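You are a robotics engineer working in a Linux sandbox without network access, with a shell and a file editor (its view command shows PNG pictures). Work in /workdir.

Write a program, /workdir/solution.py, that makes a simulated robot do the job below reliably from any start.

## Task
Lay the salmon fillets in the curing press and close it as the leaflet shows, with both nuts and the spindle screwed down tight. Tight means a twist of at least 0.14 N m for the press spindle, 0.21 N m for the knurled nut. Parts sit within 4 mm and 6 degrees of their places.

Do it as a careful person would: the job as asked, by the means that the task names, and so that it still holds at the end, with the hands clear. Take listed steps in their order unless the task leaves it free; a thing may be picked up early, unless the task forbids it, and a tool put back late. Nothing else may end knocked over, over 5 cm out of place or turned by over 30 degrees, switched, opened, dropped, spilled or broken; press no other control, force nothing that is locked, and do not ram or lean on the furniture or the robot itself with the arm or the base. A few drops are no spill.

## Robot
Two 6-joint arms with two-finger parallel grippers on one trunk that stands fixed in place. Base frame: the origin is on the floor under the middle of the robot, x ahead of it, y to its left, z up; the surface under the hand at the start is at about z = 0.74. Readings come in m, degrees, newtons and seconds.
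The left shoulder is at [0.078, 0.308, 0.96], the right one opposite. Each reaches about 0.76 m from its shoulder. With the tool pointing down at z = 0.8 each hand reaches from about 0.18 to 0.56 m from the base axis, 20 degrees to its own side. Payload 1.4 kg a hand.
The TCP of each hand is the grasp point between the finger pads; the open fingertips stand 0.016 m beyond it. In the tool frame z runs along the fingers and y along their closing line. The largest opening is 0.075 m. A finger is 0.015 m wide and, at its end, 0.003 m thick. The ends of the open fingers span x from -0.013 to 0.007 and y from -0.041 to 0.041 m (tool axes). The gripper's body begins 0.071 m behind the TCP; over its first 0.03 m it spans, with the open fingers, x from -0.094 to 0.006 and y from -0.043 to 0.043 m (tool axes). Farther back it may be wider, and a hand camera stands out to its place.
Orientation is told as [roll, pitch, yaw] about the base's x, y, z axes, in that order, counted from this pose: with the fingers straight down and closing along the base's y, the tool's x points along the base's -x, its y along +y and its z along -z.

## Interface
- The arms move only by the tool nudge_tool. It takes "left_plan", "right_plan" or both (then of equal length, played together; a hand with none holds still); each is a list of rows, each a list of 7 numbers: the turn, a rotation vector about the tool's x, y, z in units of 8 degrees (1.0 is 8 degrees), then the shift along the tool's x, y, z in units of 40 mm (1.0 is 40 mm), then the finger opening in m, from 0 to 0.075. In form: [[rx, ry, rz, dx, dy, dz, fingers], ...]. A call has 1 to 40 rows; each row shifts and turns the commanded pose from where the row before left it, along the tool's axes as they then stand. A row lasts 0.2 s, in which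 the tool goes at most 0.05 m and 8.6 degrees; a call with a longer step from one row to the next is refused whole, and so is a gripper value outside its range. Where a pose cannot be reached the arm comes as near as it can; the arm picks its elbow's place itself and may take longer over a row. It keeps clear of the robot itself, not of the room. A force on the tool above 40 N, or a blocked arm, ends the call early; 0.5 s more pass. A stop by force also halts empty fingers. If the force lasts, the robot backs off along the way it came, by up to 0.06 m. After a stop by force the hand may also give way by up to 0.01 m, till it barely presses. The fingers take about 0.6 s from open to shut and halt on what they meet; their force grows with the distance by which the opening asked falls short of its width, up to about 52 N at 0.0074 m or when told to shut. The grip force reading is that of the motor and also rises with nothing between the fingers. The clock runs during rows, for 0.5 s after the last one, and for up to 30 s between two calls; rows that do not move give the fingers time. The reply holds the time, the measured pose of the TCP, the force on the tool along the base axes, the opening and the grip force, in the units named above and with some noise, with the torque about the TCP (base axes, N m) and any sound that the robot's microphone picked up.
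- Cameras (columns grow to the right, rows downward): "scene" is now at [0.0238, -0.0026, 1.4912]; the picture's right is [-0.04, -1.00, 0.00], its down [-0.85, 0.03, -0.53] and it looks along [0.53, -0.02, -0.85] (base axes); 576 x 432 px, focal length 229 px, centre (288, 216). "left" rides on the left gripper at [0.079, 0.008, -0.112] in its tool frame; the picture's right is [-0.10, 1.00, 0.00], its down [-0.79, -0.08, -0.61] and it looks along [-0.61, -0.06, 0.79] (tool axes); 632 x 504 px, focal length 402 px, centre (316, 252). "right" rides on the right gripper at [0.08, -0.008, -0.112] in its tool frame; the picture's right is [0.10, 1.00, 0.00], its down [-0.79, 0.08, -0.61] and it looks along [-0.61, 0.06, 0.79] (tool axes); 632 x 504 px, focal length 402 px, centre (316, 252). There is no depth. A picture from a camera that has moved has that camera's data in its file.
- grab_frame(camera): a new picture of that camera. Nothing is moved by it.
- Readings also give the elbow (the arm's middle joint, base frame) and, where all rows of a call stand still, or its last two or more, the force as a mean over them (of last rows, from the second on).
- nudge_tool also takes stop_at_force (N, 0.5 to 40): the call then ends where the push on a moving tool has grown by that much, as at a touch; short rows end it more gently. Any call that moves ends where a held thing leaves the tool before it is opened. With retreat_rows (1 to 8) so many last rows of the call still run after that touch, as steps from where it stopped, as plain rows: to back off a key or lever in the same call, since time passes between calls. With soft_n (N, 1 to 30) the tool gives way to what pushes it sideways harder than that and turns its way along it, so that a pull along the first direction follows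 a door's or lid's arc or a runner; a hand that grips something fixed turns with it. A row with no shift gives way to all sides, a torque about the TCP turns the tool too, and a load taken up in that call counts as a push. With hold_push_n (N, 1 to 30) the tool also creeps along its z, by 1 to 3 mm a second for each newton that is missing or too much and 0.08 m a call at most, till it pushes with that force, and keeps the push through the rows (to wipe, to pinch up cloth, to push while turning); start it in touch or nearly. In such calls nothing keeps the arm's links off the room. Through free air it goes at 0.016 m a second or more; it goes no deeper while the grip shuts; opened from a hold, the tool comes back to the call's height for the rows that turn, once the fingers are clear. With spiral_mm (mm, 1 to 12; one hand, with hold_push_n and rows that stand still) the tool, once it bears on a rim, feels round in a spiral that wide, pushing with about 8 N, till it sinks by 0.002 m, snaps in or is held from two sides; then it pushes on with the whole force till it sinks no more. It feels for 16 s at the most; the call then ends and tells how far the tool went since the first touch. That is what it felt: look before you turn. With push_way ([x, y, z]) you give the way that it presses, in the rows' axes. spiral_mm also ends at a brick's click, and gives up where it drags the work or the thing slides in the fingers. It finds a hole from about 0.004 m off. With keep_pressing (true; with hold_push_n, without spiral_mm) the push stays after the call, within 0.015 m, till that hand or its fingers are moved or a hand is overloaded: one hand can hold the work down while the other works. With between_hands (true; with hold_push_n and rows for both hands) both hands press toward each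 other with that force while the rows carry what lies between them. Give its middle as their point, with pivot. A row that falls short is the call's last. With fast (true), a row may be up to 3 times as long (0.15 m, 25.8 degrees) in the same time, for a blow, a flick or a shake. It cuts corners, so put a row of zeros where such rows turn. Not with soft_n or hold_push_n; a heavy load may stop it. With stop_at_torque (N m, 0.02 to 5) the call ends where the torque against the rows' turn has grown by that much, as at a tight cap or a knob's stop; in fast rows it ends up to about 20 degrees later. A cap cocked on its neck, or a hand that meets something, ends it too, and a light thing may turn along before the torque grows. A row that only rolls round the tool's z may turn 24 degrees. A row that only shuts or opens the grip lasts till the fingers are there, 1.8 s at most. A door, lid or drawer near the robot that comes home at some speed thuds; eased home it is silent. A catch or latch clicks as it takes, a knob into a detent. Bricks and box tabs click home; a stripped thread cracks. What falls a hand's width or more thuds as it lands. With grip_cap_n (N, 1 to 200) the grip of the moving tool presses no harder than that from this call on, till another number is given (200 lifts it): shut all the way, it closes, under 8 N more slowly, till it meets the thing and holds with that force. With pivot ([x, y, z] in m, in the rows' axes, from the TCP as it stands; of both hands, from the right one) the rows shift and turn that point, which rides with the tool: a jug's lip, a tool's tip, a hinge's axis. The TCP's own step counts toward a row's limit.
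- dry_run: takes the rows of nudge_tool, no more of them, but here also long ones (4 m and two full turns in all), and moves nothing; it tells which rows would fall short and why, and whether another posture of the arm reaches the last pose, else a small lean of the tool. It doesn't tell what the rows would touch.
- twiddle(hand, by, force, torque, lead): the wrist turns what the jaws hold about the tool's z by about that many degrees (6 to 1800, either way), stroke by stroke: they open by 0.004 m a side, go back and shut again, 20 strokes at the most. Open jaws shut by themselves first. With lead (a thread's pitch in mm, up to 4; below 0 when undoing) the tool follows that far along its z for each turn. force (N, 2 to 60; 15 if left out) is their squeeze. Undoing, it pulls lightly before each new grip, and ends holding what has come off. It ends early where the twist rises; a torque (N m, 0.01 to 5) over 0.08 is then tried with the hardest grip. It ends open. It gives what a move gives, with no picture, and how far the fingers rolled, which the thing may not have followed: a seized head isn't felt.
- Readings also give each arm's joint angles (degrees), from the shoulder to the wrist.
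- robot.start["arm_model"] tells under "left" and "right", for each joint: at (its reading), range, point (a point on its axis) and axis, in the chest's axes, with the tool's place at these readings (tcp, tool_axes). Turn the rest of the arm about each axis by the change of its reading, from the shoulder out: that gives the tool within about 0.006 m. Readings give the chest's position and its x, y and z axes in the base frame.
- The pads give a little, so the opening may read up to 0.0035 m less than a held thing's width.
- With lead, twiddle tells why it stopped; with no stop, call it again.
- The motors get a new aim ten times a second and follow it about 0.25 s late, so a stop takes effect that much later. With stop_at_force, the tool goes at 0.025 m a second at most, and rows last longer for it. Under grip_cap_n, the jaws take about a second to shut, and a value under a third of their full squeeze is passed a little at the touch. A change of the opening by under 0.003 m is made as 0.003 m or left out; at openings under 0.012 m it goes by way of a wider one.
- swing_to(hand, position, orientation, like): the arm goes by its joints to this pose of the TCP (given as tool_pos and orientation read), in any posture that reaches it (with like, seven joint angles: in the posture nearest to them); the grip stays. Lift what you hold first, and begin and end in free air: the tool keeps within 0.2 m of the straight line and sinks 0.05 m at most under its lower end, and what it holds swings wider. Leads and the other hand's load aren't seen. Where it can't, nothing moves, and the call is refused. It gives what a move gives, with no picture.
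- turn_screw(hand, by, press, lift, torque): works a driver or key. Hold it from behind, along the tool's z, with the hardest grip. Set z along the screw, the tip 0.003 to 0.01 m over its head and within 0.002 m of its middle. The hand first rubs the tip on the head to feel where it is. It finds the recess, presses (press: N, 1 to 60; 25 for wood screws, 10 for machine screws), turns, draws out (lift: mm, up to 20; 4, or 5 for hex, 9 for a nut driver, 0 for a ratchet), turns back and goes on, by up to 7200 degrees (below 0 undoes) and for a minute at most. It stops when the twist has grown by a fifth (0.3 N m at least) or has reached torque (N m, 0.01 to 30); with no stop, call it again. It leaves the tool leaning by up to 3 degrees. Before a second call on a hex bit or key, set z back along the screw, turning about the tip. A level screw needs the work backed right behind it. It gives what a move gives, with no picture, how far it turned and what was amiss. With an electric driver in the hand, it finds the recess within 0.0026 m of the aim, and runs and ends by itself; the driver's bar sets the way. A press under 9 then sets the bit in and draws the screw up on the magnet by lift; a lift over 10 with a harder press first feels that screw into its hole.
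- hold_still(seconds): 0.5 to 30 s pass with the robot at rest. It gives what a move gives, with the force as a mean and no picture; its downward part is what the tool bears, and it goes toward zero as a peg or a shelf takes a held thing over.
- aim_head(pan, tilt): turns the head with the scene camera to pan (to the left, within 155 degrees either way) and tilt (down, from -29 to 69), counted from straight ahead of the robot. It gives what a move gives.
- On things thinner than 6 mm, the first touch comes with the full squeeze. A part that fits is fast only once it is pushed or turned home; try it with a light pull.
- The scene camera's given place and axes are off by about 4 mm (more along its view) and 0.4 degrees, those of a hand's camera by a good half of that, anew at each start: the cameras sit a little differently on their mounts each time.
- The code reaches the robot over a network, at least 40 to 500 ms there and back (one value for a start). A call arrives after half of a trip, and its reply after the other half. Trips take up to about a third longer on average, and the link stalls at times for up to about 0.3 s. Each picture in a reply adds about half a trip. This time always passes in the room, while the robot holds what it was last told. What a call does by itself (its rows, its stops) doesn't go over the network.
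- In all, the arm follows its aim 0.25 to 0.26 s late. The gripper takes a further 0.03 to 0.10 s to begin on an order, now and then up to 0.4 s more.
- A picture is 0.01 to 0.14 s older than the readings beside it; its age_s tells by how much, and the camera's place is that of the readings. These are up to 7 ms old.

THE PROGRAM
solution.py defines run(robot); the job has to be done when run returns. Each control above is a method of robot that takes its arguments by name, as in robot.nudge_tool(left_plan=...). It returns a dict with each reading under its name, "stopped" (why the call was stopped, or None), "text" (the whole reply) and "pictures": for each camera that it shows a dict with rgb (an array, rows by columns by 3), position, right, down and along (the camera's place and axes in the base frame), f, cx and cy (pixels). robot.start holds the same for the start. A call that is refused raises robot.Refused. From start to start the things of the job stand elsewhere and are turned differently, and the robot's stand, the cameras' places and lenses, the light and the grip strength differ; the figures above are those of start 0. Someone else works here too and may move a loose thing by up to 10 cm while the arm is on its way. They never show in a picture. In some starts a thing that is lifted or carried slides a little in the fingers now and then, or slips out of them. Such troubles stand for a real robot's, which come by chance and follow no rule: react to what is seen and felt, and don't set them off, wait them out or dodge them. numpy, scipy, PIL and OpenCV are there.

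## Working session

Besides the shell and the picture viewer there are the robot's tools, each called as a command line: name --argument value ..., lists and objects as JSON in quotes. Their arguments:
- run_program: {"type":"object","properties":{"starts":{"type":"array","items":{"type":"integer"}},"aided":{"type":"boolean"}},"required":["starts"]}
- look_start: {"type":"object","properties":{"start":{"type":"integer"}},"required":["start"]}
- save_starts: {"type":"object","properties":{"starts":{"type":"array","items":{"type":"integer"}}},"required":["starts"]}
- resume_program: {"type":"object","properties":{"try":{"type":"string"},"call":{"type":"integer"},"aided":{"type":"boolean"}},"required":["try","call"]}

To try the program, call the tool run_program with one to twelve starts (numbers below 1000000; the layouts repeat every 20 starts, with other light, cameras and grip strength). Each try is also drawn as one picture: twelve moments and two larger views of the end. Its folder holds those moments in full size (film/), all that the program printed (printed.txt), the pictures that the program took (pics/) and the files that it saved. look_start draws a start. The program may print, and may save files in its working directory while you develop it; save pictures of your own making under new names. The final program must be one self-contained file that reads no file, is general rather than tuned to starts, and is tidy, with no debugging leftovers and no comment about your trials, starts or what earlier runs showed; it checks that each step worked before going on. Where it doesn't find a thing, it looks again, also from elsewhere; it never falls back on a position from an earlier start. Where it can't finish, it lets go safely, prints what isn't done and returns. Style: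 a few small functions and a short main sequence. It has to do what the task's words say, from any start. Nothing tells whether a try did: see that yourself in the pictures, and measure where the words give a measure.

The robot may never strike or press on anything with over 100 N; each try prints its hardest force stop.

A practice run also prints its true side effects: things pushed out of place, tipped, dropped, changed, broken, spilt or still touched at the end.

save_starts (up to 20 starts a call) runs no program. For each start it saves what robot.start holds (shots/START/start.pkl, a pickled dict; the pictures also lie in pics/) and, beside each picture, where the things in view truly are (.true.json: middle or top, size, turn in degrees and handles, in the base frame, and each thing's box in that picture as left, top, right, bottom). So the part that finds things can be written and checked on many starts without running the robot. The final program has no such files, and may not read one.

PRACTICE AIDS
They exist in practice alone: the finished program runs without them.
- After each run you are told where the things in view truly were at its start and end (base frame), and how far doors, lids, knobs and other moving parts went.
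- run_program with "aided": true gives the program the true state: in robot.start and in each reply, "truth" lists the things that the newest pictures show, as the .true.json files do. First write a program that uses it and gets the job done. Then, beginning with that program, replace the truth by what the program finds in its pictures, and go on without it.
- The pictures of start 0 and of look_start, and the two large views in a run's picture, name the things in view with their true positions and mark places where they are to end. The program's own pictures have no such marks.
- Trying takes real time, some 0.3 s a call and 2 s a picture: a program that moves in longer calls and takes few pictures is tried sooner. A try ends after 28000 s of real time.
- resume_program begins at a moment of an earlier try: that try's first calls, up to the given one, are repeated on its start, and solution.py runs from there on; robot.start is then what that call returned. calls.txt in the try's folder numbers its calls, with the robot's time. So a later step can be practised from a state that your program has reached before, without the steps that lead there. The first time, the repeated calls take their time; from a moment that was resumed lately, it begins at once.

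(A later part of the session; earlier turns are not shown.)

```bash
cd /workdir && cat src/c_arm.py && cat src/e_move.py
```

```text
# ---------------------------------------------------------------- the arms

JOINT_RANGE = np.array([[-148, -88, 2, -88, 2, -118.], [66, 118, 154, 88, 178, 118.]])
MOUNTS = {'left': twist([.08, .0089, -.1116, -.4961, -.5473, 1.6017]),
          'right': twist([.0798, -.0078, -.1115, -.5331, -.4835, 1.4154])}
OPEN = .075
FINGER_Z = np.array([16, 12, 6, 0, -8, -20, -32, -44, -56, -71.])
FINGER_THICK = np.array([2.75, 3.5, 4.5, 5.6, 6.9, 11.2, 16.3, 21.2, 25.8, 30])
FINGER_BACK = np.array([-3, -7.6, -13.4, -18.5, -25.5, -36.3, -47.5, -58, -72, -92])
HAND = [skin_of(piece.size, 1) for piece in (slab(104, 100, -240, -62, '', x=-44), slab(95, 36, -130, -95, '', x=47))]


def finger(width, side):
    """The four corners of each section of a finger, in the tool's frame."""
    inner = .15 + np.maximum(0, -FINGER_Z) * .065
    corners = ((6.8, FINGER_THICK), (6.8, inner), (FINGER_BACK, inner), (FINGER_BACK, .7 * inner + .3 * FINGER_THICK))
    return np.stack([np.c_[x + 0 * y, side * (y + 500 * width), FINGER_Z] for x, y in corners], 1) / 1000


class Chain:
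    """An arm's kinematics, with the errors between what its motors read and where its hand is:
    joint offsets, sag under its weight, a shift of the hand, a turn of the whole arm, and a rest that fades as it moves.
    The shift mostly makes up for what the wrist's offsets do to the fingertips of a hand that points down."""
    REST = spread(.7, .17)
    SIGMA = np.r_[np.radians([.7, .7, .7, 4, 3, 3.5]), np.radians([.1, .15, .7, 1]), spread(4, .6), REST]

    def __init__(self, name, belief):
        belief.add(self, self.SIGMA)
        link = np.diag(self.SIGMA)
        self.belief, self.name, self.side, self.white = belief, name, 1 if name == 'left' else -1, None
        link[10:13, 3:5] = self.SIGMA[3:5] * np.array([(.23, -.06), (0, -.18 * self.side), (-.04, -.02)])
        belief.cov[np.ix_(self.at, self.at)] = link @ link.T
        self.error, self.mount = np.zeros(len(self.SIGMA)), MOUNTS[name]
        self.shoulder = np.array([.06, .3 * self.side, .96])
        self.q, self.width = np.zeros(6), OPEN

    def links(self, q):
        s = self.side
        steps = (shift(*self.shoulder) @ spin('z', -s * q[0]), shift(.02) @ spin('y', q[1]),
                 shift(z=.264) @ spin('y', q[2] - 90), shift(.245, 0, .06) @ spin('y', q[3] - 90),
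                 shift(z=-.074) @ spin('x', s * (q[4] - 90)), spin('z', s * q[5]), shift(-.044, 0, -.1663) @ DOWNWARD)
        return np.array(list(itertools.accumulate(steps, np.matmul)))

    def axes(self, links):
        """Each joint's motion as a twist about the origin, in columns."""
        a = links[range(6), :3, [2, 1, 1, 1, 0, 2]] * np.array([-1, 1, 1, 1, 1, 1])[:, None]
        a[[0, 4, 5]] *= self.side
        return np.c_[np.cross(links[:6, :3, 3], a), a].T

    def solve(self, T):
        """The joint angles that read as T, and the reach to spare."""
        wrist = apply(T, [-.044, 0, -.1663]) - self.shoulder
        azimuth = heading(wrist)
        M = spin('z', -azimuth) @ T @ DOWNWARD
        pitch, yaw, roll = np.arctan2(M[0, 2], M[2, 2]), -np.arcsin(M[1, 2]), np.arctan2(M[1, 0], M[1, 1])
        out, up = norm(wrist[:2]) - .02 + .074 * np.sin(pitch), wrist[2] + .074 * np.cos(pitch)
        upper, fore, span = .264, np.hypot(.245, .06), np.hypot(out, up)
        bend = np.arccos(np.clip((span ** 2 - upper ** 2 - fore ** 2) / (2 * upper * fore), -1, 1))
        q1 = np.arctan2(out, up) - np.arctan2(fore * np.sin(bend), upper + fore * np.cos(bend))
        q2 = bend + np.arctan2(.06, .245)
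        q = np.degrees([0, q1, q2, pitch + np.pi - q1 - q2, np.pi / 2 + self.side * yaw, self.side * roll])
        q[0] = -self.side * azimuth
        return q, upper + fore - span

    def weight(self, links, axes):
        """The torque of the arm's weight on the shoulder, elbow and first two wrist joints."""
        p = links[:, :3, 3]
        centres = np.array([(p[1] + p[2]) / 2, (p[2] + p[3]) / 2, (p[3] + p[4]) / 2, p[4] * .55 + p[6] * .45])
        forces = np.outer([1.3, 1, .45, 1.1], -9.8 * UP)
        loads = np.cumsum(np.c_[forces, np.cross(centres, forces)][::-1], 0)[::-1]
        return (axes[:, 1:5].T * loads).sum(1)

    def shifting(self, axes):
        """The joints' errors that shift the hand, and the share of the shift that they give:
        less than all of it where the arm is so stretched that they would have to be large."""
        turns = solve(axes, np.r_[self.error[10:13], 0, 0, 0])
        share = 1 / max(1, abs(turns).max() / .15)
        return share * turns, share

    def slack(self, q):
        links = self.links(q)
        axes = self.axes(links)
        return np.degrees(self.error[:6] + np.r_[0, self.error[6:10] * self.weight(links, axes), 0] + self.shifting(axes)[0])

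    def stance(self):
        return shift(*self.shoulder) @ twist(np.r_[0, 0, 0, self.error[13:16]]) @ shift(*-self.shoulder)

    def true_pose(self, q):
        return self.stance() @ self.links(q + self.slack(q))[6] @ twist(self.error[16:])

    def joints(self, T):
        """The readings at which the tool truly is at T, or None if it cannot get there."""
        true, spare = self.solve(inv(self.stance()) @ T @ twist(-self.error[16:]))
        q = true - np.degrees(self.error[:6])
        if spare < .002 or (q < JOINT_RANGE[0] - 8).any() or (q > JOINT_RANGE[1] + 8).any():
            return None
        for _ in range(6):
            before, q = q, true - self.slack(q)
            if abs(q - before).max() < .3:
                break
        return q if q[2] > 22 and (q > JOINT_RANGE[0] + 2).all() and (q < JOINT_RANGE[1] - 2).all() else None

    @property
    def tool(self):
        return self.true_pose(self.q)

    pose = tool

    @property
    def camera(self):
        return self.tool @ self.mount

    def take_place(self, told):
        self.q = self.solve(told @ inv(MOUNTS[self.name]))[0]

    def sensitivity(self):
        links = self.links(self.q + self.slack(self.q))
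        axes, share = self.axes(links), self.shifting(self.axes(self.links(self.q)))[1]
        whole = adjoint(shift(*self.shoulder)) * np.repeat([share ** 2, 1], 3)
        return np.c_[axes, axes[:, 1:5] * self.weight(links, axes), whole, adjoint(self.tool)]

    def fade(self, travel):
        """Lets the rest fade over so many degrees of travel. It is less sure where the shift is cut short."""
        keep, share = np.exp(-travel / 40), self.shifting(self.axes(self.links(self.q)))[1]
        self.error[16:] *= keep
        self.belief.loosen(self.at[16:], self.REST + spread(250 * (1 - share) * norm(self.error[10:13]), 0), keep)

    def correct(self, step):
        self.error += step

    def shake(self, times):
        """Adds to the doubt of where the hand is just now."""
        self.belief.cov[self.at[16:], self.at[16:]] += (times * self.REST) ** 2

    def mask_hand(self, view):
        bodies = [np.vstack(pair) for side in ENDS for f in [finger(self.width, side)] for pair in zip(f, f[1:])]
        if view.owner is self:
            half = max(.046, self.width / 2 + .03)
            bodies.append([(.006, side * half, z) for side in ENDS for z in (-.0615, -.13)])
        else:
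            bodies += HAND
        for body in bodies:
            points = apply(inv(view.owner.camera) @ self.tool, body)
            if points[:, 2].min() > .015:
                view.cover(points)

    def find_mount(self, view):
        """Where the camera truly sits, from the open fingers in its picture."""
        lines = [line for side in ENDS for f in [finger(OPEN, side)] for line in (f[:-1, 0], f[1:-2, 2], f[0, :2])]
        points = np.array([a + (b - a) * t for line in lines for a, b in zip(line, line[1:]) for t in np.arange(.06, 1, .125)])
        along = np.repeat([(b - a) / norm(b - a) for line in lines for a, b in zip(line, line[1:])], 8, 0)
        C = inv(MOUNTS[self.name])
        k = view.pixels(apply(C, points))[:, 1] < 365
        A = adjoint(MOUNTS[self.name])
        fit = view.fit(points[k], along[k], C, A @ np.diag(spread(2.2, .1) ** 2) @ A.T)
        self.mount = inv(C @ twist(fit.error))
        return fit.share


# ---------------------------------------------------------------- moving the arms

class Arm(Chain):
    """An arm that goes to true poses. Its joints stick, so the aim leads each moving joint by its play.
    Rows give only changes, so where the aim stands is learnt from where the arm comes to rest."""
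    PLAY = np.array([.06, .26, .15, .55, .48, .46])
    LARGE = np.array([1, 1, 1, 0, 0, 0])

    def __init__(self, robot, name, belief):
        super().__init__(name, belief)
        self.robot, self.opening, self.other, self.ahead, self.failed = robot, OPEN, None, [], []
        self.load = self.grip = self.origin = None
        self.home = hand_pose((.22, .48 * self.side, 1.03), 48 * self.side, 10)
        self.sample = robot.start['pictures'][name]
        self.read(robot.start)
        self.aim, self.gain, self.touching = self.q, 1, False

    @property
    def holding(self):
        return self.width > min(.003, .4 * self.grip.width)

    def read(self, reply):
        R = Rotation.from_euler('xyz', reply[f'{self.name}_orientation'], degrees=True).as_matrix()
        self.q = self.solve(frame(R, reply[f'{self.name}_tool_pos']) @ DOWNWARD)[0]
        self.width = reply[f'{self.name}_width']
        self.force, self.torque = (np.array(reply[f'{self.name}_{key}']) for key in ('force', 'wrist_torque'))

    def rows(self, aims):
        poses = [self.links(q)[6] for q in (self.aim, *aims)]
        for A, B in zip(poses, poses[1:]):
            x = untwist(inv(A) @ B)
            steps = [A, *between(A, B, 1 + int(max(norm(x[:3]) / .048, np.degrees(norm(x[3:])) / 8.4)))]
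            for x in (untwist(inv(a) @ b) for a, b in zip(steps, steps[1:])):
                yield np.r_[np.degrees(x[3:]) / 8, x[:3] / .04, self.opening].tolist()

    def send(self, aims, **options):
        """Plays joint aims as rows. Gives why they were stopped, if they were."""
        before, rows = self.q, list(self.rows(aims))
        for first in range(0, len(rows), 40):
            try:
                reply = self.robot.nudge_tool(**{f'{self.name}_plan': rows[first:first + 40]}, **options)
            except self.robot.Refused as refusal:
                reply = dict(self.robot.hold_still(seconds=.5), stopped=str(refusal))
            if stopped := reply['stopped'] or 'short by' in reply['text'] and 'a row fell short':
                break
        self.read(reply)
        self.aim, self.gain = (self.q, 1) if stopped else (aims[-1], self.gain)
        self.fade(norm(self.q - before))
        return stopped

    def paced(self, path, step, degrees):
        """Joint aims from here along a path, a step or so many degrees apart."""
        fine, cost = [self.q], [0]
        for goal in path:
            for q in np.linspace(fine[-1], goal, 2 + int(abs(goal - fine[-1]).max() / 3))[1:]:
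                x = untwist(inv(self.links(fine[-1])[6]) @ self.links(q)[6])
                cost.append(cost[-1] + max(norm(x[:3]) / step, np.degrees(norm(x[3:])) / degrees, 1e-6))
                fine.append(q)
        marks = np.linspace(0, cost[-1], int(cost[-1]) + 2)[1:]
        aims, lead, last = [], np.zeros(6), self.q
        for q in np.transpose([np.interp(marks, cost, column) for column in np.transpose(fine)]):
            moved = abs(q - last) > .05
            lead, last = np.where(moved, np.sign(q - last) * self.PLAY, lead), np.where(moved, q, last)
            aims.append(q + lead)
        return aims

    def follow(self, path, step, touch=False, rest=3, degrees=7, **options):
        """Goes along a path of joint angles and comes to rest, in free air or in touch with something,
        which bends the arm."""
        aims = self.paced(path, step, degrees)
        stopped = self.send(aims + aims[-1:] * rest, **options)
        if touch or self.touching:
            self.shake(1.5)
        self.touching = touch
        if stopped:
            self.failed += path[-1:] * ('left the tool' not in stopped)
            raise Trouble(f'the {self.name} arm was stopped: {stopped}')
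        if rest and not touch:
            lag = path[-1] - self.q
            self.aim = self.aim - lag + (1 - self.gain) * np.clip(lag, -self.PLAY - .2, self.PLAY + .2)
            self.gain = max(.15, self.gain / (1 + self.gain))

    def travel(self, legs, opening):
        """Follows the legs of a route; the fingers take their new opening once the first is done."""
        uncapped = {} if self.load else {'grip_cap_n': 200}
        for path, step in legs:
            if path:
                self.follow(path, step, rest=3 * (path[-1] is legs[-1][0][-1]), **uncapped)
            self.opening = opening

    def line(self, *goals):
        """The joint angles along straight lines through these poses."""
        path = [self.joints(T) for A, B in zip((self.tool, *goals), goals) for x in [untwist(inv(A) @ B)]
                for T in between(A, B, 1 + int(max(norm(x[:3]) / .01, norm(x[3:]) / .1)))]
        if path[-1] is None:
            raise Trouble(f'the {self.name} arm cannot reach that far')
        return [q for q in path if q is not None]

    def glide(self, goal, step=.01, touch=False):
        self.follow(self.line(goal), step, touch)

    def slope(self, points):
        """How points of the hand move with the joints (m per degree), in rows of three."""
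        return np.transpose([apply(self.true_pose(self.q + turn) - self.true_pose(self.q - turn), points).ravel()
                             for turn in np.eye(6) / 2])

    def creep(self, point, moves):
        """Shifts a point of the hand, in touch, through small offsets with the large joints alone, which stick least."""
        steps = np.linalg.pinv(self.slope([point]) * self.LARGE, 1e-3)
        self.follow([self.q + steps @ move for move in moves], .003, True)

    def miss(self, goal, points):
        """How far points of the hand are from where they are with the tool at the goal; height counts half."""
        return (apply(goal, points) - apply(self.tool, points)) * [1, 1, .5]

    def trim(self, goal, points, within, share=.9):
        """Works the miss off by small steps, with the wrist only while the hand's bearing is wrong.
        The points' middle is brought within a share of what each of them may miss."""
        for tries in range(4):
            miss, J = self.miss(goal, points), self.slope(points) * np.tile([1, 1, .5], len(points))[:, None]
            large, whole = (solve(K.T @ K + 1e-8 * np.eye(6), K.T @ miss.ravel()) for K in (J * self.LARGE, J))
            left = norm(miss - (J @ large).reshape(-1, 3), axis=1).max()
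            if left > within * (1 + .5 * tries) and tries < 3:
                self.follow(self.line(goal) if abs(whole).max() > 2 else [self.q + whole], .01)
            elif norm((J @ large).reshape(-1, 3).mean(0)) > within * (share + .15 * tries):
                self.follow([self.q + large], .01)
            else:
                return

    def jaws(self, opening, **options):
        self.opening = float(min(opening, OPEN))
        self.send([self.aim] * 2, **options)

    def shut(self, **options):
        """Shuts the fingers and waits until they rest."""
        for _ in range(6):
            before = self.width
            self.jaws(0, **options)
            if before - self.width < .001:
                return

    def let_go(self, opening):
        """Opens; in touch the aim is first taken back to where the arm is, so that it does not spring."""
        if self.touching:
            self.send([self.q] * 2)
        self.jaws(opening)

    def view(self):
        view = View(self.robot.grab_frame(camera=self.name)['pictures'][self.name], self)
        self.mask_hand(view)
        self.other.mask_hand(view)
        return view
```

```bash
cd /workdir && cat src/f_plan.py
```

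```text
# ---------------------------------------------------------------- clearance and routes

@functools.cache
def hand_spheres(opening):
    """Spheres on the gripper, in the tool's frame: rows of x, y, z, radius and the clearance wanted."""
    points = [*skin_of(slab(100, 86, -90, -71, '', x=-44).size, .013)]
    for sections in (finger(opening, side) for side in ENDS):
        for a, b, c, d in [*sections, *(sections[1:] + sections[:-1]) / 2]:
            count = 2 + int((a - d)[0] / .009)
            points += [*np.linspace(a, d, count), *np.linspace(b, c, count)]
    spheres = np.vstack([np.c_[points, np.zeros(len(points))],
                         np.linspace([-.044, 0, -.115, .03], [-.044, 0, -.166, .03], 4),
                         np.linspace([-.015, 0, -.115, .008], [.07, 0, -.112, .008], 8),
                         [[.08, y, -.112, .017] for y in (-.008, .008)]])
    return np.c_[spheres, .002 + .045 * np.minimum(norm(spheres[:, :3] - [0, 0, .016], axis=1), .2)]


def spine(links):
    """Points along the middle of the forearm, the wrist and the hand."""
    return np.vstack([apply(links[2], np.linspace([.06, 0, .06], [.22, 0, .06], 6)), apply(links[3], [[0, 0, 0], [0, 0, -.04]]),
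                      apply(links[4], [[.03, 0, 0], [.06, 0, 0]]),
                      apply(links[6], [[-.044, 0, -.14], [-.044, 0, -.08], [0, 0, 0], [.05, 0, -.112]])])


class Space:
    """An arm's obstacles: the table, the parts, the robot's trunk, and the other arm if it stays beside.
    One part may be left out, or taken to lie at another pose."""

    def __init__(self, world, arm, without=None, at=None, beside=False):
        bodies = [(thing.kind, thing.pose) for thing in world.things if thing is not without and thing.carrier is not arm]
        bodies += [] if at is None else [(without.kind, at)]
        self.arm, self.bodies = arm, [(kind, T[:3, 3], inv(T)) for kind, T in bodies]
        self.brush = (without or arm.load).brush if without or arm.load else 0
        self.other = np.vstack([spine(arm.other.links(q)) for q in (arm.other.q, *arm.other.ahead)]) if beside else 9 * UP

    def gaps(self, spheres):
        """The distance to the table and to each near part, as a share of what is wanted.
        A fillet gives a little to the fingers' flanks."""
        points, radii, wanted = spheres[:, :3], spheres[:, 3], spheres[:, 4]
        low, high = points.min(0), points.max(0)
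        gaps = [((points[:, 2] - TABLE - radii) / wanted).min()]
        for kind, centre, back in self.bodies:
            if norm(centre - np.clip(centre, low, high)) < kind.radius + .06:
                local = apply(back, points)
                k = (abs(local - kind.box[0]) - kind.box[1]).max(1) < radii + 3 * wanted
                if k.any():
                    give = (.002 * (kind is FILLET) + self.brush * (kind in LAID)) * np.minimum((points[k, 2] - low[2]) / .012, 1)
                    gaps.append(((kind.distance(local[k]) + give - radii[k]) / wanted[k]).min())
        return np.array(gaps)

    def clearances(self, q, opening, load=None):
        """The same for the whole arm and its load. The fingertips may all but brush the ground."""
        links = shift(z=.002) @ self.arm.stance() @ self.arm.links(q + self.arm.slack(q))
        hand, middle = hand_spheres(round(opening, 3)), spine(links)
        spheres = [np.c_[apply(links[6], hand[:, :3]), hand[:, 3:]], np.c_[middle[:10], np.tile([.036, .01], (10, 1))]]
        if load:
            skin = apply(load.place, load.kind.skin)
            spheres.append(np.c_[apply(links[6], skin), 0 * skin[:, 0], .004 + .04 * norm(skin, axis=1)])
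        apart = norm(middle[:, None] - self.other, axis=-1).min()
        x, y, z = spheres[0][:, :3].T
        trunk = min(np.hypot(x - .06, abs(y) - .3)[z < 1.05].min(initial=1) - .13, x[z < .9].min(initial=1) - .17)
        return np.r_[self.gaps(np.vstack(spheres)), (apart - .13) / .015, trunk / .015]

    def room(self, path, opening, load):
        return min((self.clearances(q, opening, load).min() for q in path), default=9)

    def crowding(self, q, opening):
        """The cost of a posture for its want of room, and for being like one that the arm has failed to reach."""
        gaps, failures = self.clearances(q, opening), sum(abs(q - failed).max() < 10 for failed in self.arm.failed)
        return (np.maximum(0, 2.5 - gaps) ** 3).sum() / 4 + 3 * failures if gaps.min() > .4 else np.inf

    def open_above(self, T, opening, load):
        path = climb(self.arm, T, max(TABLE + .22, T[2, 3] + .04))
        return path is not None and self.room(path, opening, load) > .45


def strain(q):
    """The cost of a posture near the arm's limits."""
    if q is None:
        return np.inf
    return (max(0, 50 - q[2]) / 25) ** 2 + (q[5] / 120) ** 2 * .3 + (q[5] / 120) ** 8 + ((q[4] - 90) / 80) ** 4 + (q[3] / 90) ** 8


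def climb(arm, T, z):
    """Joint angles on the way from T up to the height z. Where the reach ends, the hand tips outward, then draws back."""
    path, give = [], 0
    outward = shift(*T[:3, 3]) @ spin('z', heading(T[:3, 3] - arm.shoulder))
    for rise in np.linspace(0, z - T[2, 3], 2 + int((z - T[2, 3]) / .02))[1:] if z > T[2, 3] else []:
        while True:
            q = arm.joints(outward @ shift(-.005 * max(0, give - 12), 0, rise) @ spin('y', -1.5 * min(give, 12)) @ inv(outward) @ T)
            if q is not None and q[2] > 19 + min(8, 70 * rise):
                break
            if (give := give + 1) > 50:
                return None
        path.append(q)
    return path


def above(arm, T, height):
    """The pose that the arm comes to when it climbs from T."""
    path = climb(arm, T, T[2, 3] + height)
    if path is None:
        raise Trouble(f'the {arm.name} arm cannot reach that far')
    return arm.true_pose(path[-1]) if path else T


def route(world, arm, goal, opening, margin=1., bend=(0, 0, 0)):
    """The lowest clear way to a pose: the legs up, across and down, each as joint angles and a step.
    On the way across, the shoulder, elbow and wrist may bend aside by some degrees."""
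    space, end, best = Space(world, arm, beside=True), arm.joints(goal), (-np.inf, None)
    if end is None:
        raise Trouble(f'the {arm.name} arm cannot reach that far')
    openings = arm.width, max(arm.width, opening), max(arm.width * bool(arm.load), opening)
    up, down = [], []
    for z in TABLE + np.array([0, .09, .13, .17, .21, .25, .29, .33]):
        up, down = climb(arm, arm.tool, z) or up, climb(arm, goal, z) or down
        a, b = [arm.q, *up][-1], [end, *down][-1]
        t = np.linspace(0, 1, 3 + int((abs(b - a).max() + norm(bend)) / 2.5))[:, None]
        across = a + t * (b - a) + np.sin(np.pi * t) * np.r_[0, bend, 0, 0]
        legs = up, list(np.clip(across, *JOINT_RANGE)), [end, *down][-2::-1]
        rooms = [space.room(leg, width, arm.load) for leg, width in zip(legs, openings)]
        worth = min(rooms[1], 2.5 * rooms[2], 2.5) + min(3 * rooms[0], 1)
        least = min(margin, space.room([a], openings[1], arm.load) - .1)
        if rooms[1] > least and rooms[2] > .4 * margin and worth > best[0] + .05:
            best = worth, [(leg, top * np.clip(room / 2, .4, 1)) for leg, room, top in zip(legs, rooms, (.025, .04, .025))]
        if worth == 3.5:
            break
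    if best[1] is None:
        raise Trouble(f'the {arm.name} arm has no clear way')
    return best[1] if best[1][2][0] else best[1][:2]


# ---------------------------------------------------------------- grips

def sites(width, low, high, spots=((0, 0),), turns=(0,), cost=0, swing=0, origin=np.eye(4)):
    """Where a part is gripped (mm): at spots, across a width, with the fingertips down to low and the pads
    touching up to high. At turn 0 the fingers close along y; in a rough grip they may come askew by the swing."""
    return [(cost + (x / 60) ** 2 * (len(spots) > 1), origin @ shift(x / 1000, y / 1000, (low + high) / 2000) @ spin('z', turn),
             width / 1000, (high - low) / 1000, swing) for x, y in spots for turn in turns]


HOVER = .035
PAD = np.array([(x, 0, z) for z in range(-4, 17, 2) for x in np.linspace(np.interp(-z, -FINGER_Z, FINGER_BACK), 6.8, 5)]) / 1000
TILTS = (-30, -15, 0, 10, 20, 30, 38, 45, 50, 54, 58)
SITES = {
    DISH: sites(2.5, 12, 36, [(x, 57.75) for x in (-30, 0, 30)], (0, 180)) + sites(2.5, 12, 36, [(90.75, 0)], (90, 270), 1),
    RACK: sites(3, 32, 58, [(84.2, 0)], (90, 270)) + sites(32, 32, 58, [(84.2, 0)], (0, 180), 1),
    SACHET: [site for low in (3, 6, 8)
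             for site in sites(22, low, 16, [(x, 0) for x in (-12, 0, 12)], cost=(low / 6) ** 2, swing=42)],
    FILLET: [site for x in (0, -8, 8, -12, 12) for low in (4, 8, 12) if abs(x) + low < 22
             for site in sites(48, low, 24, [(x, 0)], cost=(x / 10) ** 2 + low / 16, swing=42)],
    LEMON: sites(41.6, 3, 10), CUCUMBER: sites(41.6, 3, 10), CAP: sites(37, 2, 14),
    PLATE: sites(27.5, 10, 26, turns=range(0, 180, 15)),
    BEAM: sites(38, 2, 20, [(x, 0) for x in (-95, -75, -50, -25, 0, 25, 50, 75, 95)]),
    COLLAR: sites(28, 1.5, 9), NUT: sites(30, 4, 16), SPINDLE: sites(47, 60, 75, turns=(0, 15, 30, 45))}
# The same for parts on their side or head, counted from the ground under them.
SIDE_SITES = {kind: sites(width, low, low + 14, [(0, 0), (4, 0)], (0, 180))
              for kind, width, low in ((CAP, 37, 11), (COLLAR, 28, 7), (NUT, 30, 8))}
SIDE_SITES[SPINDLE] = sites(47, 14, 34, [(5, 0)], (0, 180))
HEAD_SITES = {CAP: sites(37, 2, 14), NUT: sites(30, 1.5, 11), SPINDLE: sites(11.5, 48, 64, turns=(0, 15, 30, 45))}
# To fetch a spindle that lies far off, its shaft and the faces of its knob will do.
KNOB = LYING @ shift(z=.0666) @ spin('y', -90)
FETCH_SITES = [site for x, low, cost in ((-30, 7, 0), (-40, 5, 1), (-48, 3, 3))
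               for site in sites(11.5, low, low + 11, [(x, 0)], (0, 180), cost, 42)]
FETCH_SITES += [site for side in ENDS for y, low in ((14, 6), (9, 11))
                for site in sites(15, low, low + 8, [(0, side * y)], (-90 * side,), 2, 42, KNOB)]


class Grip(collections.namedtuple('Grip', 'cost arm site tool width depth slant final opening', defaults=(0, None, None))):
    """Site and tool count from the thing, final is the tool's pose counted from the seat.
    Fingers that come askew need the slant on top of the width."""

    def fits(self, opening):
        return min(.75 * self.width, self.width - .0014) < opening < self.width + self.slant + .005


@functools.cache
def grip_at(depth, tilt, swing):
    """The tool's pose in a site's frame, tilted about the closing line, which is level but may be swung."""
    R = spin('z', swing) @ spin('y', -tilt) @ DOWNWARD
    pad = apply(R, PAD)
    middle = pad[pad[:, 2] < pad[:, 2].min() + depth].mean(0)
    return shift(-middle[0], -middle[1], -depth / 2 - pad[:, 2].min()) @ R


def way_down(kind, pose, tool, tips=(0,)):
    """How a thing that is taken from this pose, with the tool's pose counted from it, is best laid on the table:
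    how often it then still has to be turned over, its pose there, and that in which it is let go, which may be tipped."""
    rests, hand, turns = (kind.rests[0], *kind.tumbles), hand_spheres(.03), np.array([spin('z', a) for a in range(0, 360, 5)])
    for needed, rest in enumerate(rests[:1 + np.argmin([abs(lean(rest) - lean(pose)) for rest in rests])]):
        ups = (rest @ turns @ tool)[:, 2]
        rest = rest @ turns[np.argmin(abs(ups[:, 1]) + ups[:, 2]) * sideways(rest)]
        for tip in tips:
            T = rest @ tool @ spin('y', tip) @ inv(tool)
            T = shift(*(apply(rest, kind.box[0]) - apply(T, kind.box[0]))[:2], -apply(T, kind.skin)[:, 2].min() * bool(tip)) @ T
            if (apply(T @ tool, hand[:, :3])[:, 2] - hand[:, 3] - .6 * hand[:, 4]).min() > -.002:
                return needed, rest, T
    return needed, rest, rest


def grips(arms, kind, pose, rough=False):
    """Ways to hold a thing that lies at this pose, cheapest first. Rough ones serve to fetch it or to turn it over.
    A fillet is best held at a slant, which keeps the fingers off the rack's handle."""
    rest, places, tilts, found = kind.rest_like(pose), SITES[kind], TILTS, []
    tumbled, best = lean(rest) > lean(kind.rests[0]) + 1, 48 * (kind is FILLET and not rough)
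    if lean(rest):
        places = SIDE_SITES[kind] + FETCH_SITES * (rough and kind is SPINDLE) if sideways(rest) else HEAD_SITES[kind]
        tilts += (62, 65, -38, -42, -45, -50, -58) if tumbled else (62, 65)
    for (cost, site, width, depth, most), tilt, swing in itertools.product(places, tilts, (0, -15, 15, -30, 30, -42, 42)):
        if abs(swing) <= most * rough:
            tool = inv(rest) @ site @ grip_at(depth, tilt, swing)
            cost += ((tilt - best) / 45) ** 2 + (tilt < 0) + (swing / 15) ** 2
            cost += rough and tumbled and 8 * way_down(kind, pose, tool)[0]
            found += [Grip(cost, arm, inv(rest) @ site, tool, width, depth, .0004 * abs(swing)) for arm in arms]
    return sorted(found, key=lambda grip: grip.cost)


def best_pose(space, poses, openings, spares, limit=30):
    """The cheapest of these tool poses that has room, and reach for some spare moves: cost, index, opening."""
    arm, best = space.arm, (limit, None, None)
    for cost, i, q in sorted((strain(q), i, q) for i, q in enumerate(map(arm.joints, poses))):
        if cost >= best[0]:
            break
        if all(arm.joints(spare @ poses[i]) is not None for spare in spares):
            best = min([best] + [(cost + space.crowding(q, opening), i, opening) for opening in openings], key=lambda b: b[0])
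    return best


def placings(world, arms, thing, pose, task):
    """The grips of a thing that lies at this pose which can bring it to its seat, cheapest and untried first."""
    goal, spaces, found = task.goal(), {arm: Space(world, arm, thing) for arm in arms}, []
    turns = [spin('z', turn) for turn in range(0, 360, 180 if thing.kind.period == 180 else 15)]
    swings = [goal @ spin('z', turn) @ inv(goal) @ shift(.003, 0, 0) for turn in (-30, -60) if thing.kind is NUT]
    spares = [shift(.006, 0, task.hover), *swings]
    spares += [shift(.004, 0, task.hover) @ goal @ spin('y', 4 * end) @ inv(goal) for end in ENDS if thing.kind is BEAM]
    for grip in grips(arms, thing.kind, pose):
        space, load = spaces[grip.arm], Thing(thing.kind, inv(grip.tool))
        cost, i, _ = best_pose(space, [goal @ turn @ grip.tool for turn in turns], [grip.width + .003], spares)
        if i is not None and space.open_above(shift(z=task.hover) @ goal @ turns[i] @ grip.tool, grip.width, load):
            final = turns[i] @ grip.tool
            cost += sum(space.crowding(grip.arm.joints(move @ goal @ final), grip.width) for move in swings)
            cost += 2 * sum(arm is grip.arm and np.allclose(tried, final, atol=.01) for arm, tried in task.tried)
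            found.append(grip._replace(cost=grip.cost + cost, final=final))
    return sorted(found, key=lambda grip: grip.cost)


def choose(world, thing, pose, options, limit=30):
    """The best of these grips that can take the thing where it lies, if any."""
    spaces, best = {arm: Space(world, arm, thing, pose) for arm in {grip.arm for grip in options}}, None
    turns = [spin('z', turn) for turn in range(0, 360, 360 if sideways(pose) else thing.kind.period or 15)]
    spare = shift(.002, 0, .045 if thing.kind is SPINDLE and lean(pose) < 45 else .02)
    for grip in itertools.takewhile(lambda grip: grip.cost < limit, options):
        space, openings = spaces[grip.arm], [min(grip.width + grip.slant + gap, OPEN) for gap in (.0045, .007, .013, .022)]
        cost, i, opening = best_pose(space, [pose @ turn @ grip.tool for turn in turns], openings, [spare], limit - grip.cost)
        if i is not None and space.open_above(pose @ turns[i] @ grip.tool, opening, None):
            limit = grip.cost + cost
            best = grip._replace(cost=limit, site=turns[i] @ grip.site, tool=turns[i] @ grip.tool, opening=opening)
    return best


# ---------------------------------------------------------------- handier places

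def awkward(arm, kind, T):
    """The cost of a place on the table: things lie best at a handy distance, pointing at the shoulder."""
    way = T[:3, 3] - arm.shoulder
    turn = wrap(bearing(T) - heading(way), 360 if kind is SPINDLE else kind.period or 1)
    return ((norm(way[:2]) - .38) / .08) ** 2 + (turn / 35) ** 2


def elbow_room(world, space, kind, T):
    """The least distance of a thing at T from the table's edge and from other things."""
    skin = apply(T, kind.skin)
    inside = min(cv2.pointPolygonTest(world.rim, p, True) for p in cv2.convexHull(np.float32(skin[:, :2]))[:, 0]) - .005
    return min(inside, .02 * space.gaps(np.c_[skin, np.tile([0, .02], (len(skin), 1))])[1:].min(initial=3))


def free_spot(world, arm, task):
    """The place on the table for the arm's load from which it is best taken to its seat."""
    thing, space, found = arm.load, Space(world, arm), []
    kind = thing.kind
    needed, rest, tipped = way_down(kind, thing.pose, inv(thing.place), (0, 6, -6, 12, -12, 20, -20))
    arms = arm, arm.other
    options = grips(arms, kind, rest, True) if needed else placings(world, arms, thing, shift(z=TABLE) @ rest, task)
    takers = {grip.arm: grip.cost for grip in options[::-1]} or {arm: 0}
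    spots = [shift(*arm.shoulder[:2], TABLE) @ spin('z', azimuth) @ shift(radius) @ spin('z', turn) @ rest
             for radius in np.arange(.3, .66, .035) for azimuth in range(-63, 64, 7) for turn in range(0, 360, 20)]
    places = collections.Counter()
    for T in sorted(spots, key=lambda T: min(cost + awkward(taker, kind, T) for taker, cost in takers.items())):
        tool = T @ inv(rest) @ tipped @ inv(thing.place)
        place = (*T[:2, 3] // .03, bearing(T) // 30 * (kind.period > 0 or sideways(T)))
        q = arm.joints(shift(z=.004) @ tool)
        if places[place] < 3 and strain(q) < 3 and (room := elbow_room(world, space, kind, T)) > .008:
            cost = strain(q) + max(0, 3 - room / .012) ** 2 + space.crowding(q, arm.width + .012)
            if cost < np.inf and space.open_above(shift(z=.02) @ tool, arm.width, thing):
                grip = choose(world, thing, T, options)
                found.append((cost + (grip.cost if grip else 40 + awkward(arm, kind, T)), tool @ thing.place))
                places[place] += 1
        if len(found) > (25 if any(cost < 30 for cost, _ in found) else 120):
            break
    if not found:
        raise Trouble(f'there is no place to set the {kind.name} down')
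    return min(found, key=lambda item: item[0])[1]


def touches(arm, point, rolls):
    """Tool poses that set the closed fingertips' lowest edge on a point."""
    for tilt, roll, aside in itertools.product((25, 35, 45, 52, 57, 61, 65, 70, 75), rolls, (0, -15, 15, -30, 30, -50, 50)):
        T = hand_pose((0, 0, 0), heading(point - arm.shoulder) + aside, tilt, roll)
        tips = apply(T, [finger(0, side)[0] for side in ENDS]).reshape(-1, 3)
        yield shift(*point - tips[tips[:, 2] < tips[:, 2].min() + .0005].mean(0)) @ T


def pulls(arm, thing):
    """Ways to draw a thing with the fingertips: a cost, the point where they catch it and the legs of their path.
    The beam is hooked by a hole, other things behind their far edge or as near to that as the arm gets.
    A lying spindle is better rolled round its tip, by a push on its knob, hub or shaft."""
    def leg(degrees, length):
        return spin('z', degrees)[:3, 0] * length
    if thing.kind is BEAM:
        ways = [leg(degrees, length) for degrees in range(0, 360, 30) for length in (.05, .1, .15)]
        for end, first, second in itertools.product(ENDS, ways, ways):
            if first @ second > 0:
                yield 10 * (norm(first) + norm(second)), apply(thing.pose, [end * STUD_X / 1000, 0, .02]), (first, second)
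        return
    if thing.kind is SPINDLE and sideways(thing.pose):
        tip = shift(*thing.pose[:3, 3]) @ spin('z', bearing(thing.pose))
        side = np.sign(wrap(bearing(thing.pose) - heading(tip[:3, 3] - arm.shoulder)))
        for (x, y, z), turn in itertools.product(((.064, .029, .028), (.048, .018, .02), (.04, .014, .012)), (35, 50)):
            arc = [apply(tip @ spin('z', side * a), [x, -side * y, z]) for a in (0, turn / 2, turn)]
            yield -15 - 100 * x - turn / 4, arc[0], np.diff(arc, axis=0)
    skin = apply(thing.pose, np.vstack([skin_of(size, .003) for size in thing.kind.solids]))
    middle = skin.mean(0)
    for aside, short, length in itertools.product(range(-100, 101, 25), np.arange(0, .045, .007), (.03, .05, .08, .12)):
        way = leg(heading(arm.shoulder - middle) + aside, 1)
        strip = skin[abs(np.cross(skin - middle, way)[:, 2]) < .005]
        point = middle + way * (((strip - middle) @ way).min() - .008 + short)
        yield 200 * short + (aside / 30) ** 2 + 30 * max(0, length - .08), np.r_[point[:2], strip[:, 2].max()], (way * length,)


def trail(thing, point, legs):
    """The poses that the thing takes as it is drawn; a long one follows like a trailer."""
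    T, poses = thing.pose, []
    for step in (leg / count for leg in legs for count in [round(norm(leg) / .01)] for _ in range(count)):
        tail = (T[:3, 3] - point) * [1, 1, 0]
        turn = np.degrees(np.cross(step, tail)[2] / norm(tail) / {BEAM: .19, SPINDLE: .07}.get(thing.kind, np.inf))
        T, point = shift(*point + step) @ spin('z', turn) @ shift(*-point) @ T, point + step
        poses.append(T)
    return poses


def clear_pulls(world, arms, thing):
    """The pulls that have room, handiest and untried first:
    the arm, the tool's pose at the catch, the fingertips' path and the thing's last pose."""
    spaces, starts = {arm: Space(world, arm, thing) for arm in arms}, {}
    options = [(cost + awkward(arm, thing.kind, poses[-1]) + 5 * repeats, arm, point, legs, poses) for arm in arms
               for cost, point, legs in pulls(arm, thing) if norm((point - arm.shoulder)[:2]) < .78
               for poses, repeats in [(trail(thing, point, legs), sum(norm(point - p) < .008 for p in thing.catches))]]
    least = min(.005, elbow_room(world, spaces[arms[0]], thing.kind, thing.pose) - .001)
    for _, arm, point, legs, poses in sorted(options, key=lambda option: option[0]):
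        space = spaces[arm]

        def cost(T):
            q = arm.joints(T)
            return np.inf if q is None or arm.joints(shift(z=.012) @ T) is None else strain(q) + space.crowding(q, 0)
        if (key := (arm, *point)) not in starts:
            found = [(cost(T), T) for T in touches(arm, point, (0, -45, 45) + (-90, 90) * (thing.kind is not BEAM))
                     if thing.kind.distance(apply(inv(thing.pose) @ T, hand_spheres(0)[:, :3])).min() > -.001]
            starts[key] = [T for c, T in sorted(found, key=lambda item: item[0]) if c < np.inf and space.open_above(T, 0, None)]
        if starts[key] and all(elbow_room(world, space, thing.kind, T) > least for T in poses[::-1]):
            moves = np.cumsum([0 * UP, *np.repeat(legs, 4, 0) / 4], 0)
            costs = [max(cost(shift(*move) @ T) for move in moves) for T in starts[key][:12]]
            if min(costs) < cost(starts[key][0]) + 2:
                yield arm, starts[key][np.argmin(costs)], point + moves[::4], poses[-1]


def choose_pull(world, arms, thing):
    """The handiest pull after which the thing can be gripped, or else has the freest way to the robot."""
    found = []
    for pull in itertools.islice(clear_pulls(world, arms, thing), 40):
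        arm, _, _, end = pull
        if len(found) < 12 and choose(world, thing, end, grips(arms, thing.kind, end, True), 12):
            return pull
        way = spin('z', heading(arm.shoulder - end[:3, 3]))[:3, 0]
        room = min(elbow_room(world, Space(world, arm, thing), thing.kind, shift(*way * far) @ end) for far in (.02, .04, .06))
        found.append((min(room, .008), pull))
    if not found:
        raise Trouble(f'the {thing.kind.name} is out of reach')
    return max(found, key=lambda item: item[0])[1]
```

```bash
cd /workdir && cat u5.py && python3 u5.py 042 3 | cut -c1-260 | head -70
```

```text
"""u5.py RUN [n]: the last strokes of each screw: Mz(cNm)/lateral mm/width drop"""
import sys,glob,re,numpy as np
for d in sorted(glob.glob(f'runs/{int(sys.argv[1]):03d}_start*')):
    strokes=[]; prev=None; k=0
    for l in open(d+'/log.txt',errors='ignore'):
        if 'SWEEP' in l: strokes=[]; sw=l.split('SWEEP')[1].split(); prev=None
        m=re.search(r'swing (\S+) (\S+) at \[([^\]]*)\] az (\S+) .* Mz (\S+) .* w(\S+)',l)
        if m:
            if m[1]!=prev: strokes.append([])
            prev=m[2]; at=[float(x) for x in m[3].split()]; r=np.hypot(*at[:2])
            strokes[-1].append(f'{float(m[5])*100:.0f}'+(f'/{r:.0f}mm' if r>3.5 else '')+(f'/w{float(m[6]):.0f}' if float(m[6])<27.5 else ''))
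        if 'SNAP tight' in l:
            print(d[-3:],'NnS'[k%3],sw[0][0],'t'+sw[-1],len(strokes),' | '.join(' '.join(s) for s in strokes[-int((sys.argv+[4])[2]):])); k+=1
140 N r t30 12 13 12 9 15 11 | 7/w27 9/w27 12/w27 29/w27 49 | 38
140 n l t10 20 24 -0/23mm/w0 | 62 | 66/6mm
140 S l t40 16 26 | 50 | 51/4mm
141 N r t20 12 8 10 7 11 12 | 5/w27 9/w27 6/w27 17/w27 41 | 34 51
141 n l t0 9 7/w27 | 7/w27 7/w27 36/w27 8/7mm 21/5mm 46 | 54/4mm/w27
141 S l t20 14 33 | 53 | 52
142 N r t10 13 4 -1/23mm/w0 | 14 0/23mm/w0 | 11 39/8mm
142 n l t60 17 8/w27 10/w27 14/w27 79/w27 | 44/6mm | 66/5mm
142 S r t30 16 12 12 10 51 | 42 | 40
143 N r t50 16 15 13 15 33/w27 | 80 | 78/6mm
143 n l t20 16 4 2/23mm/w0 | 44 | 45
143 S l t40 19 38 | 40 | 40
144 N r t40 16 -3/4mm 33/5mm -0/13mm/w0 | 32/5mm 49/4mm | 42/13mm/w27
144 n l t10 15 -3 -0/24mm/w0 | 17 -1/23mm/w0 | 34 61
144 S l t30 21 26/6mm 0/27mm/w14 | 27/6mm -0/29mm/w4 | 38/5mm
146 N r t50 15 12/w27 12/w27 16/w27 15/w27 | 12 9 20/4mm/w27 64/5mm/w27 | 1 46/4mm
146 n l t30 13 13/w27 9/w27 13/w27 13/w27 | 8/w27 9/4mm/w27 12/4mm/w27 55/4mm/w27 | 46/7mm
146 S l t40 19 21 | 24 57 | 20/5mm 55
148 N r t50 4 9/w27 10/w27 14/w27 14/w27 | 17 13 53 | 6 32 58
148 n l t10 11 6/w27 | 6/w27 46 | 39/6mm
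148 S l t40 16 42 | 54 | 52
149 N r t20 12 9 8 8 12 14 | 12/w27 12/w27 9/w27 37/w27 52 | 28 55/7mm
149 n l t0 10 9/w27 10/w27 22/w27 33/5mm 43/4mm | 3/w27 12/13mm/w23 -3/22mm/w0 | 19/6mm 34/6mm 50/12mm
149 S l t20 14 22 47 | 41/6mm | 38/5mm
151 N r t0 9 4/w27 9/w27 7/w27 8/w27 5/w27 8/w27 | 11/w27 7/w27 52/w27 | 39/5mm
151 n l t40 14 7/w27 10/w27 9/w27 14/w27 | 11/w27 40/w27 | 52/w27
151 S r t20 14 20 26 32 | 37 | 35
152 N r t40 3 5 9 12/w27 14/w27 | 28 8 39 | 42/w27
152 n l t20 13 6 9 8 12 | 17 64/w27 | 61/4mm
152 S l t40 19 48 | 58/4mm | 65/5mm
156 N r t20 12 13 11 8 13 18 | 62 | 51/4mm/w27
156 n l t10 16 0 -4/22mm/w0 | 20 7/16mm/w20 1/22mm/w0 | 46/6mm
156 S l t30 15 10 28 36 | 43/4mm | 45
159 N r t10 10 6/w27 11/w27 11/w27 43/w27 | 27 48/4mm | 35 49/5mm
159 n l t20 17 4 4/22mm/w0 | 8 51/8mm | 19 63/8mm
159 S r t40 18 36 | 34 | 38
```

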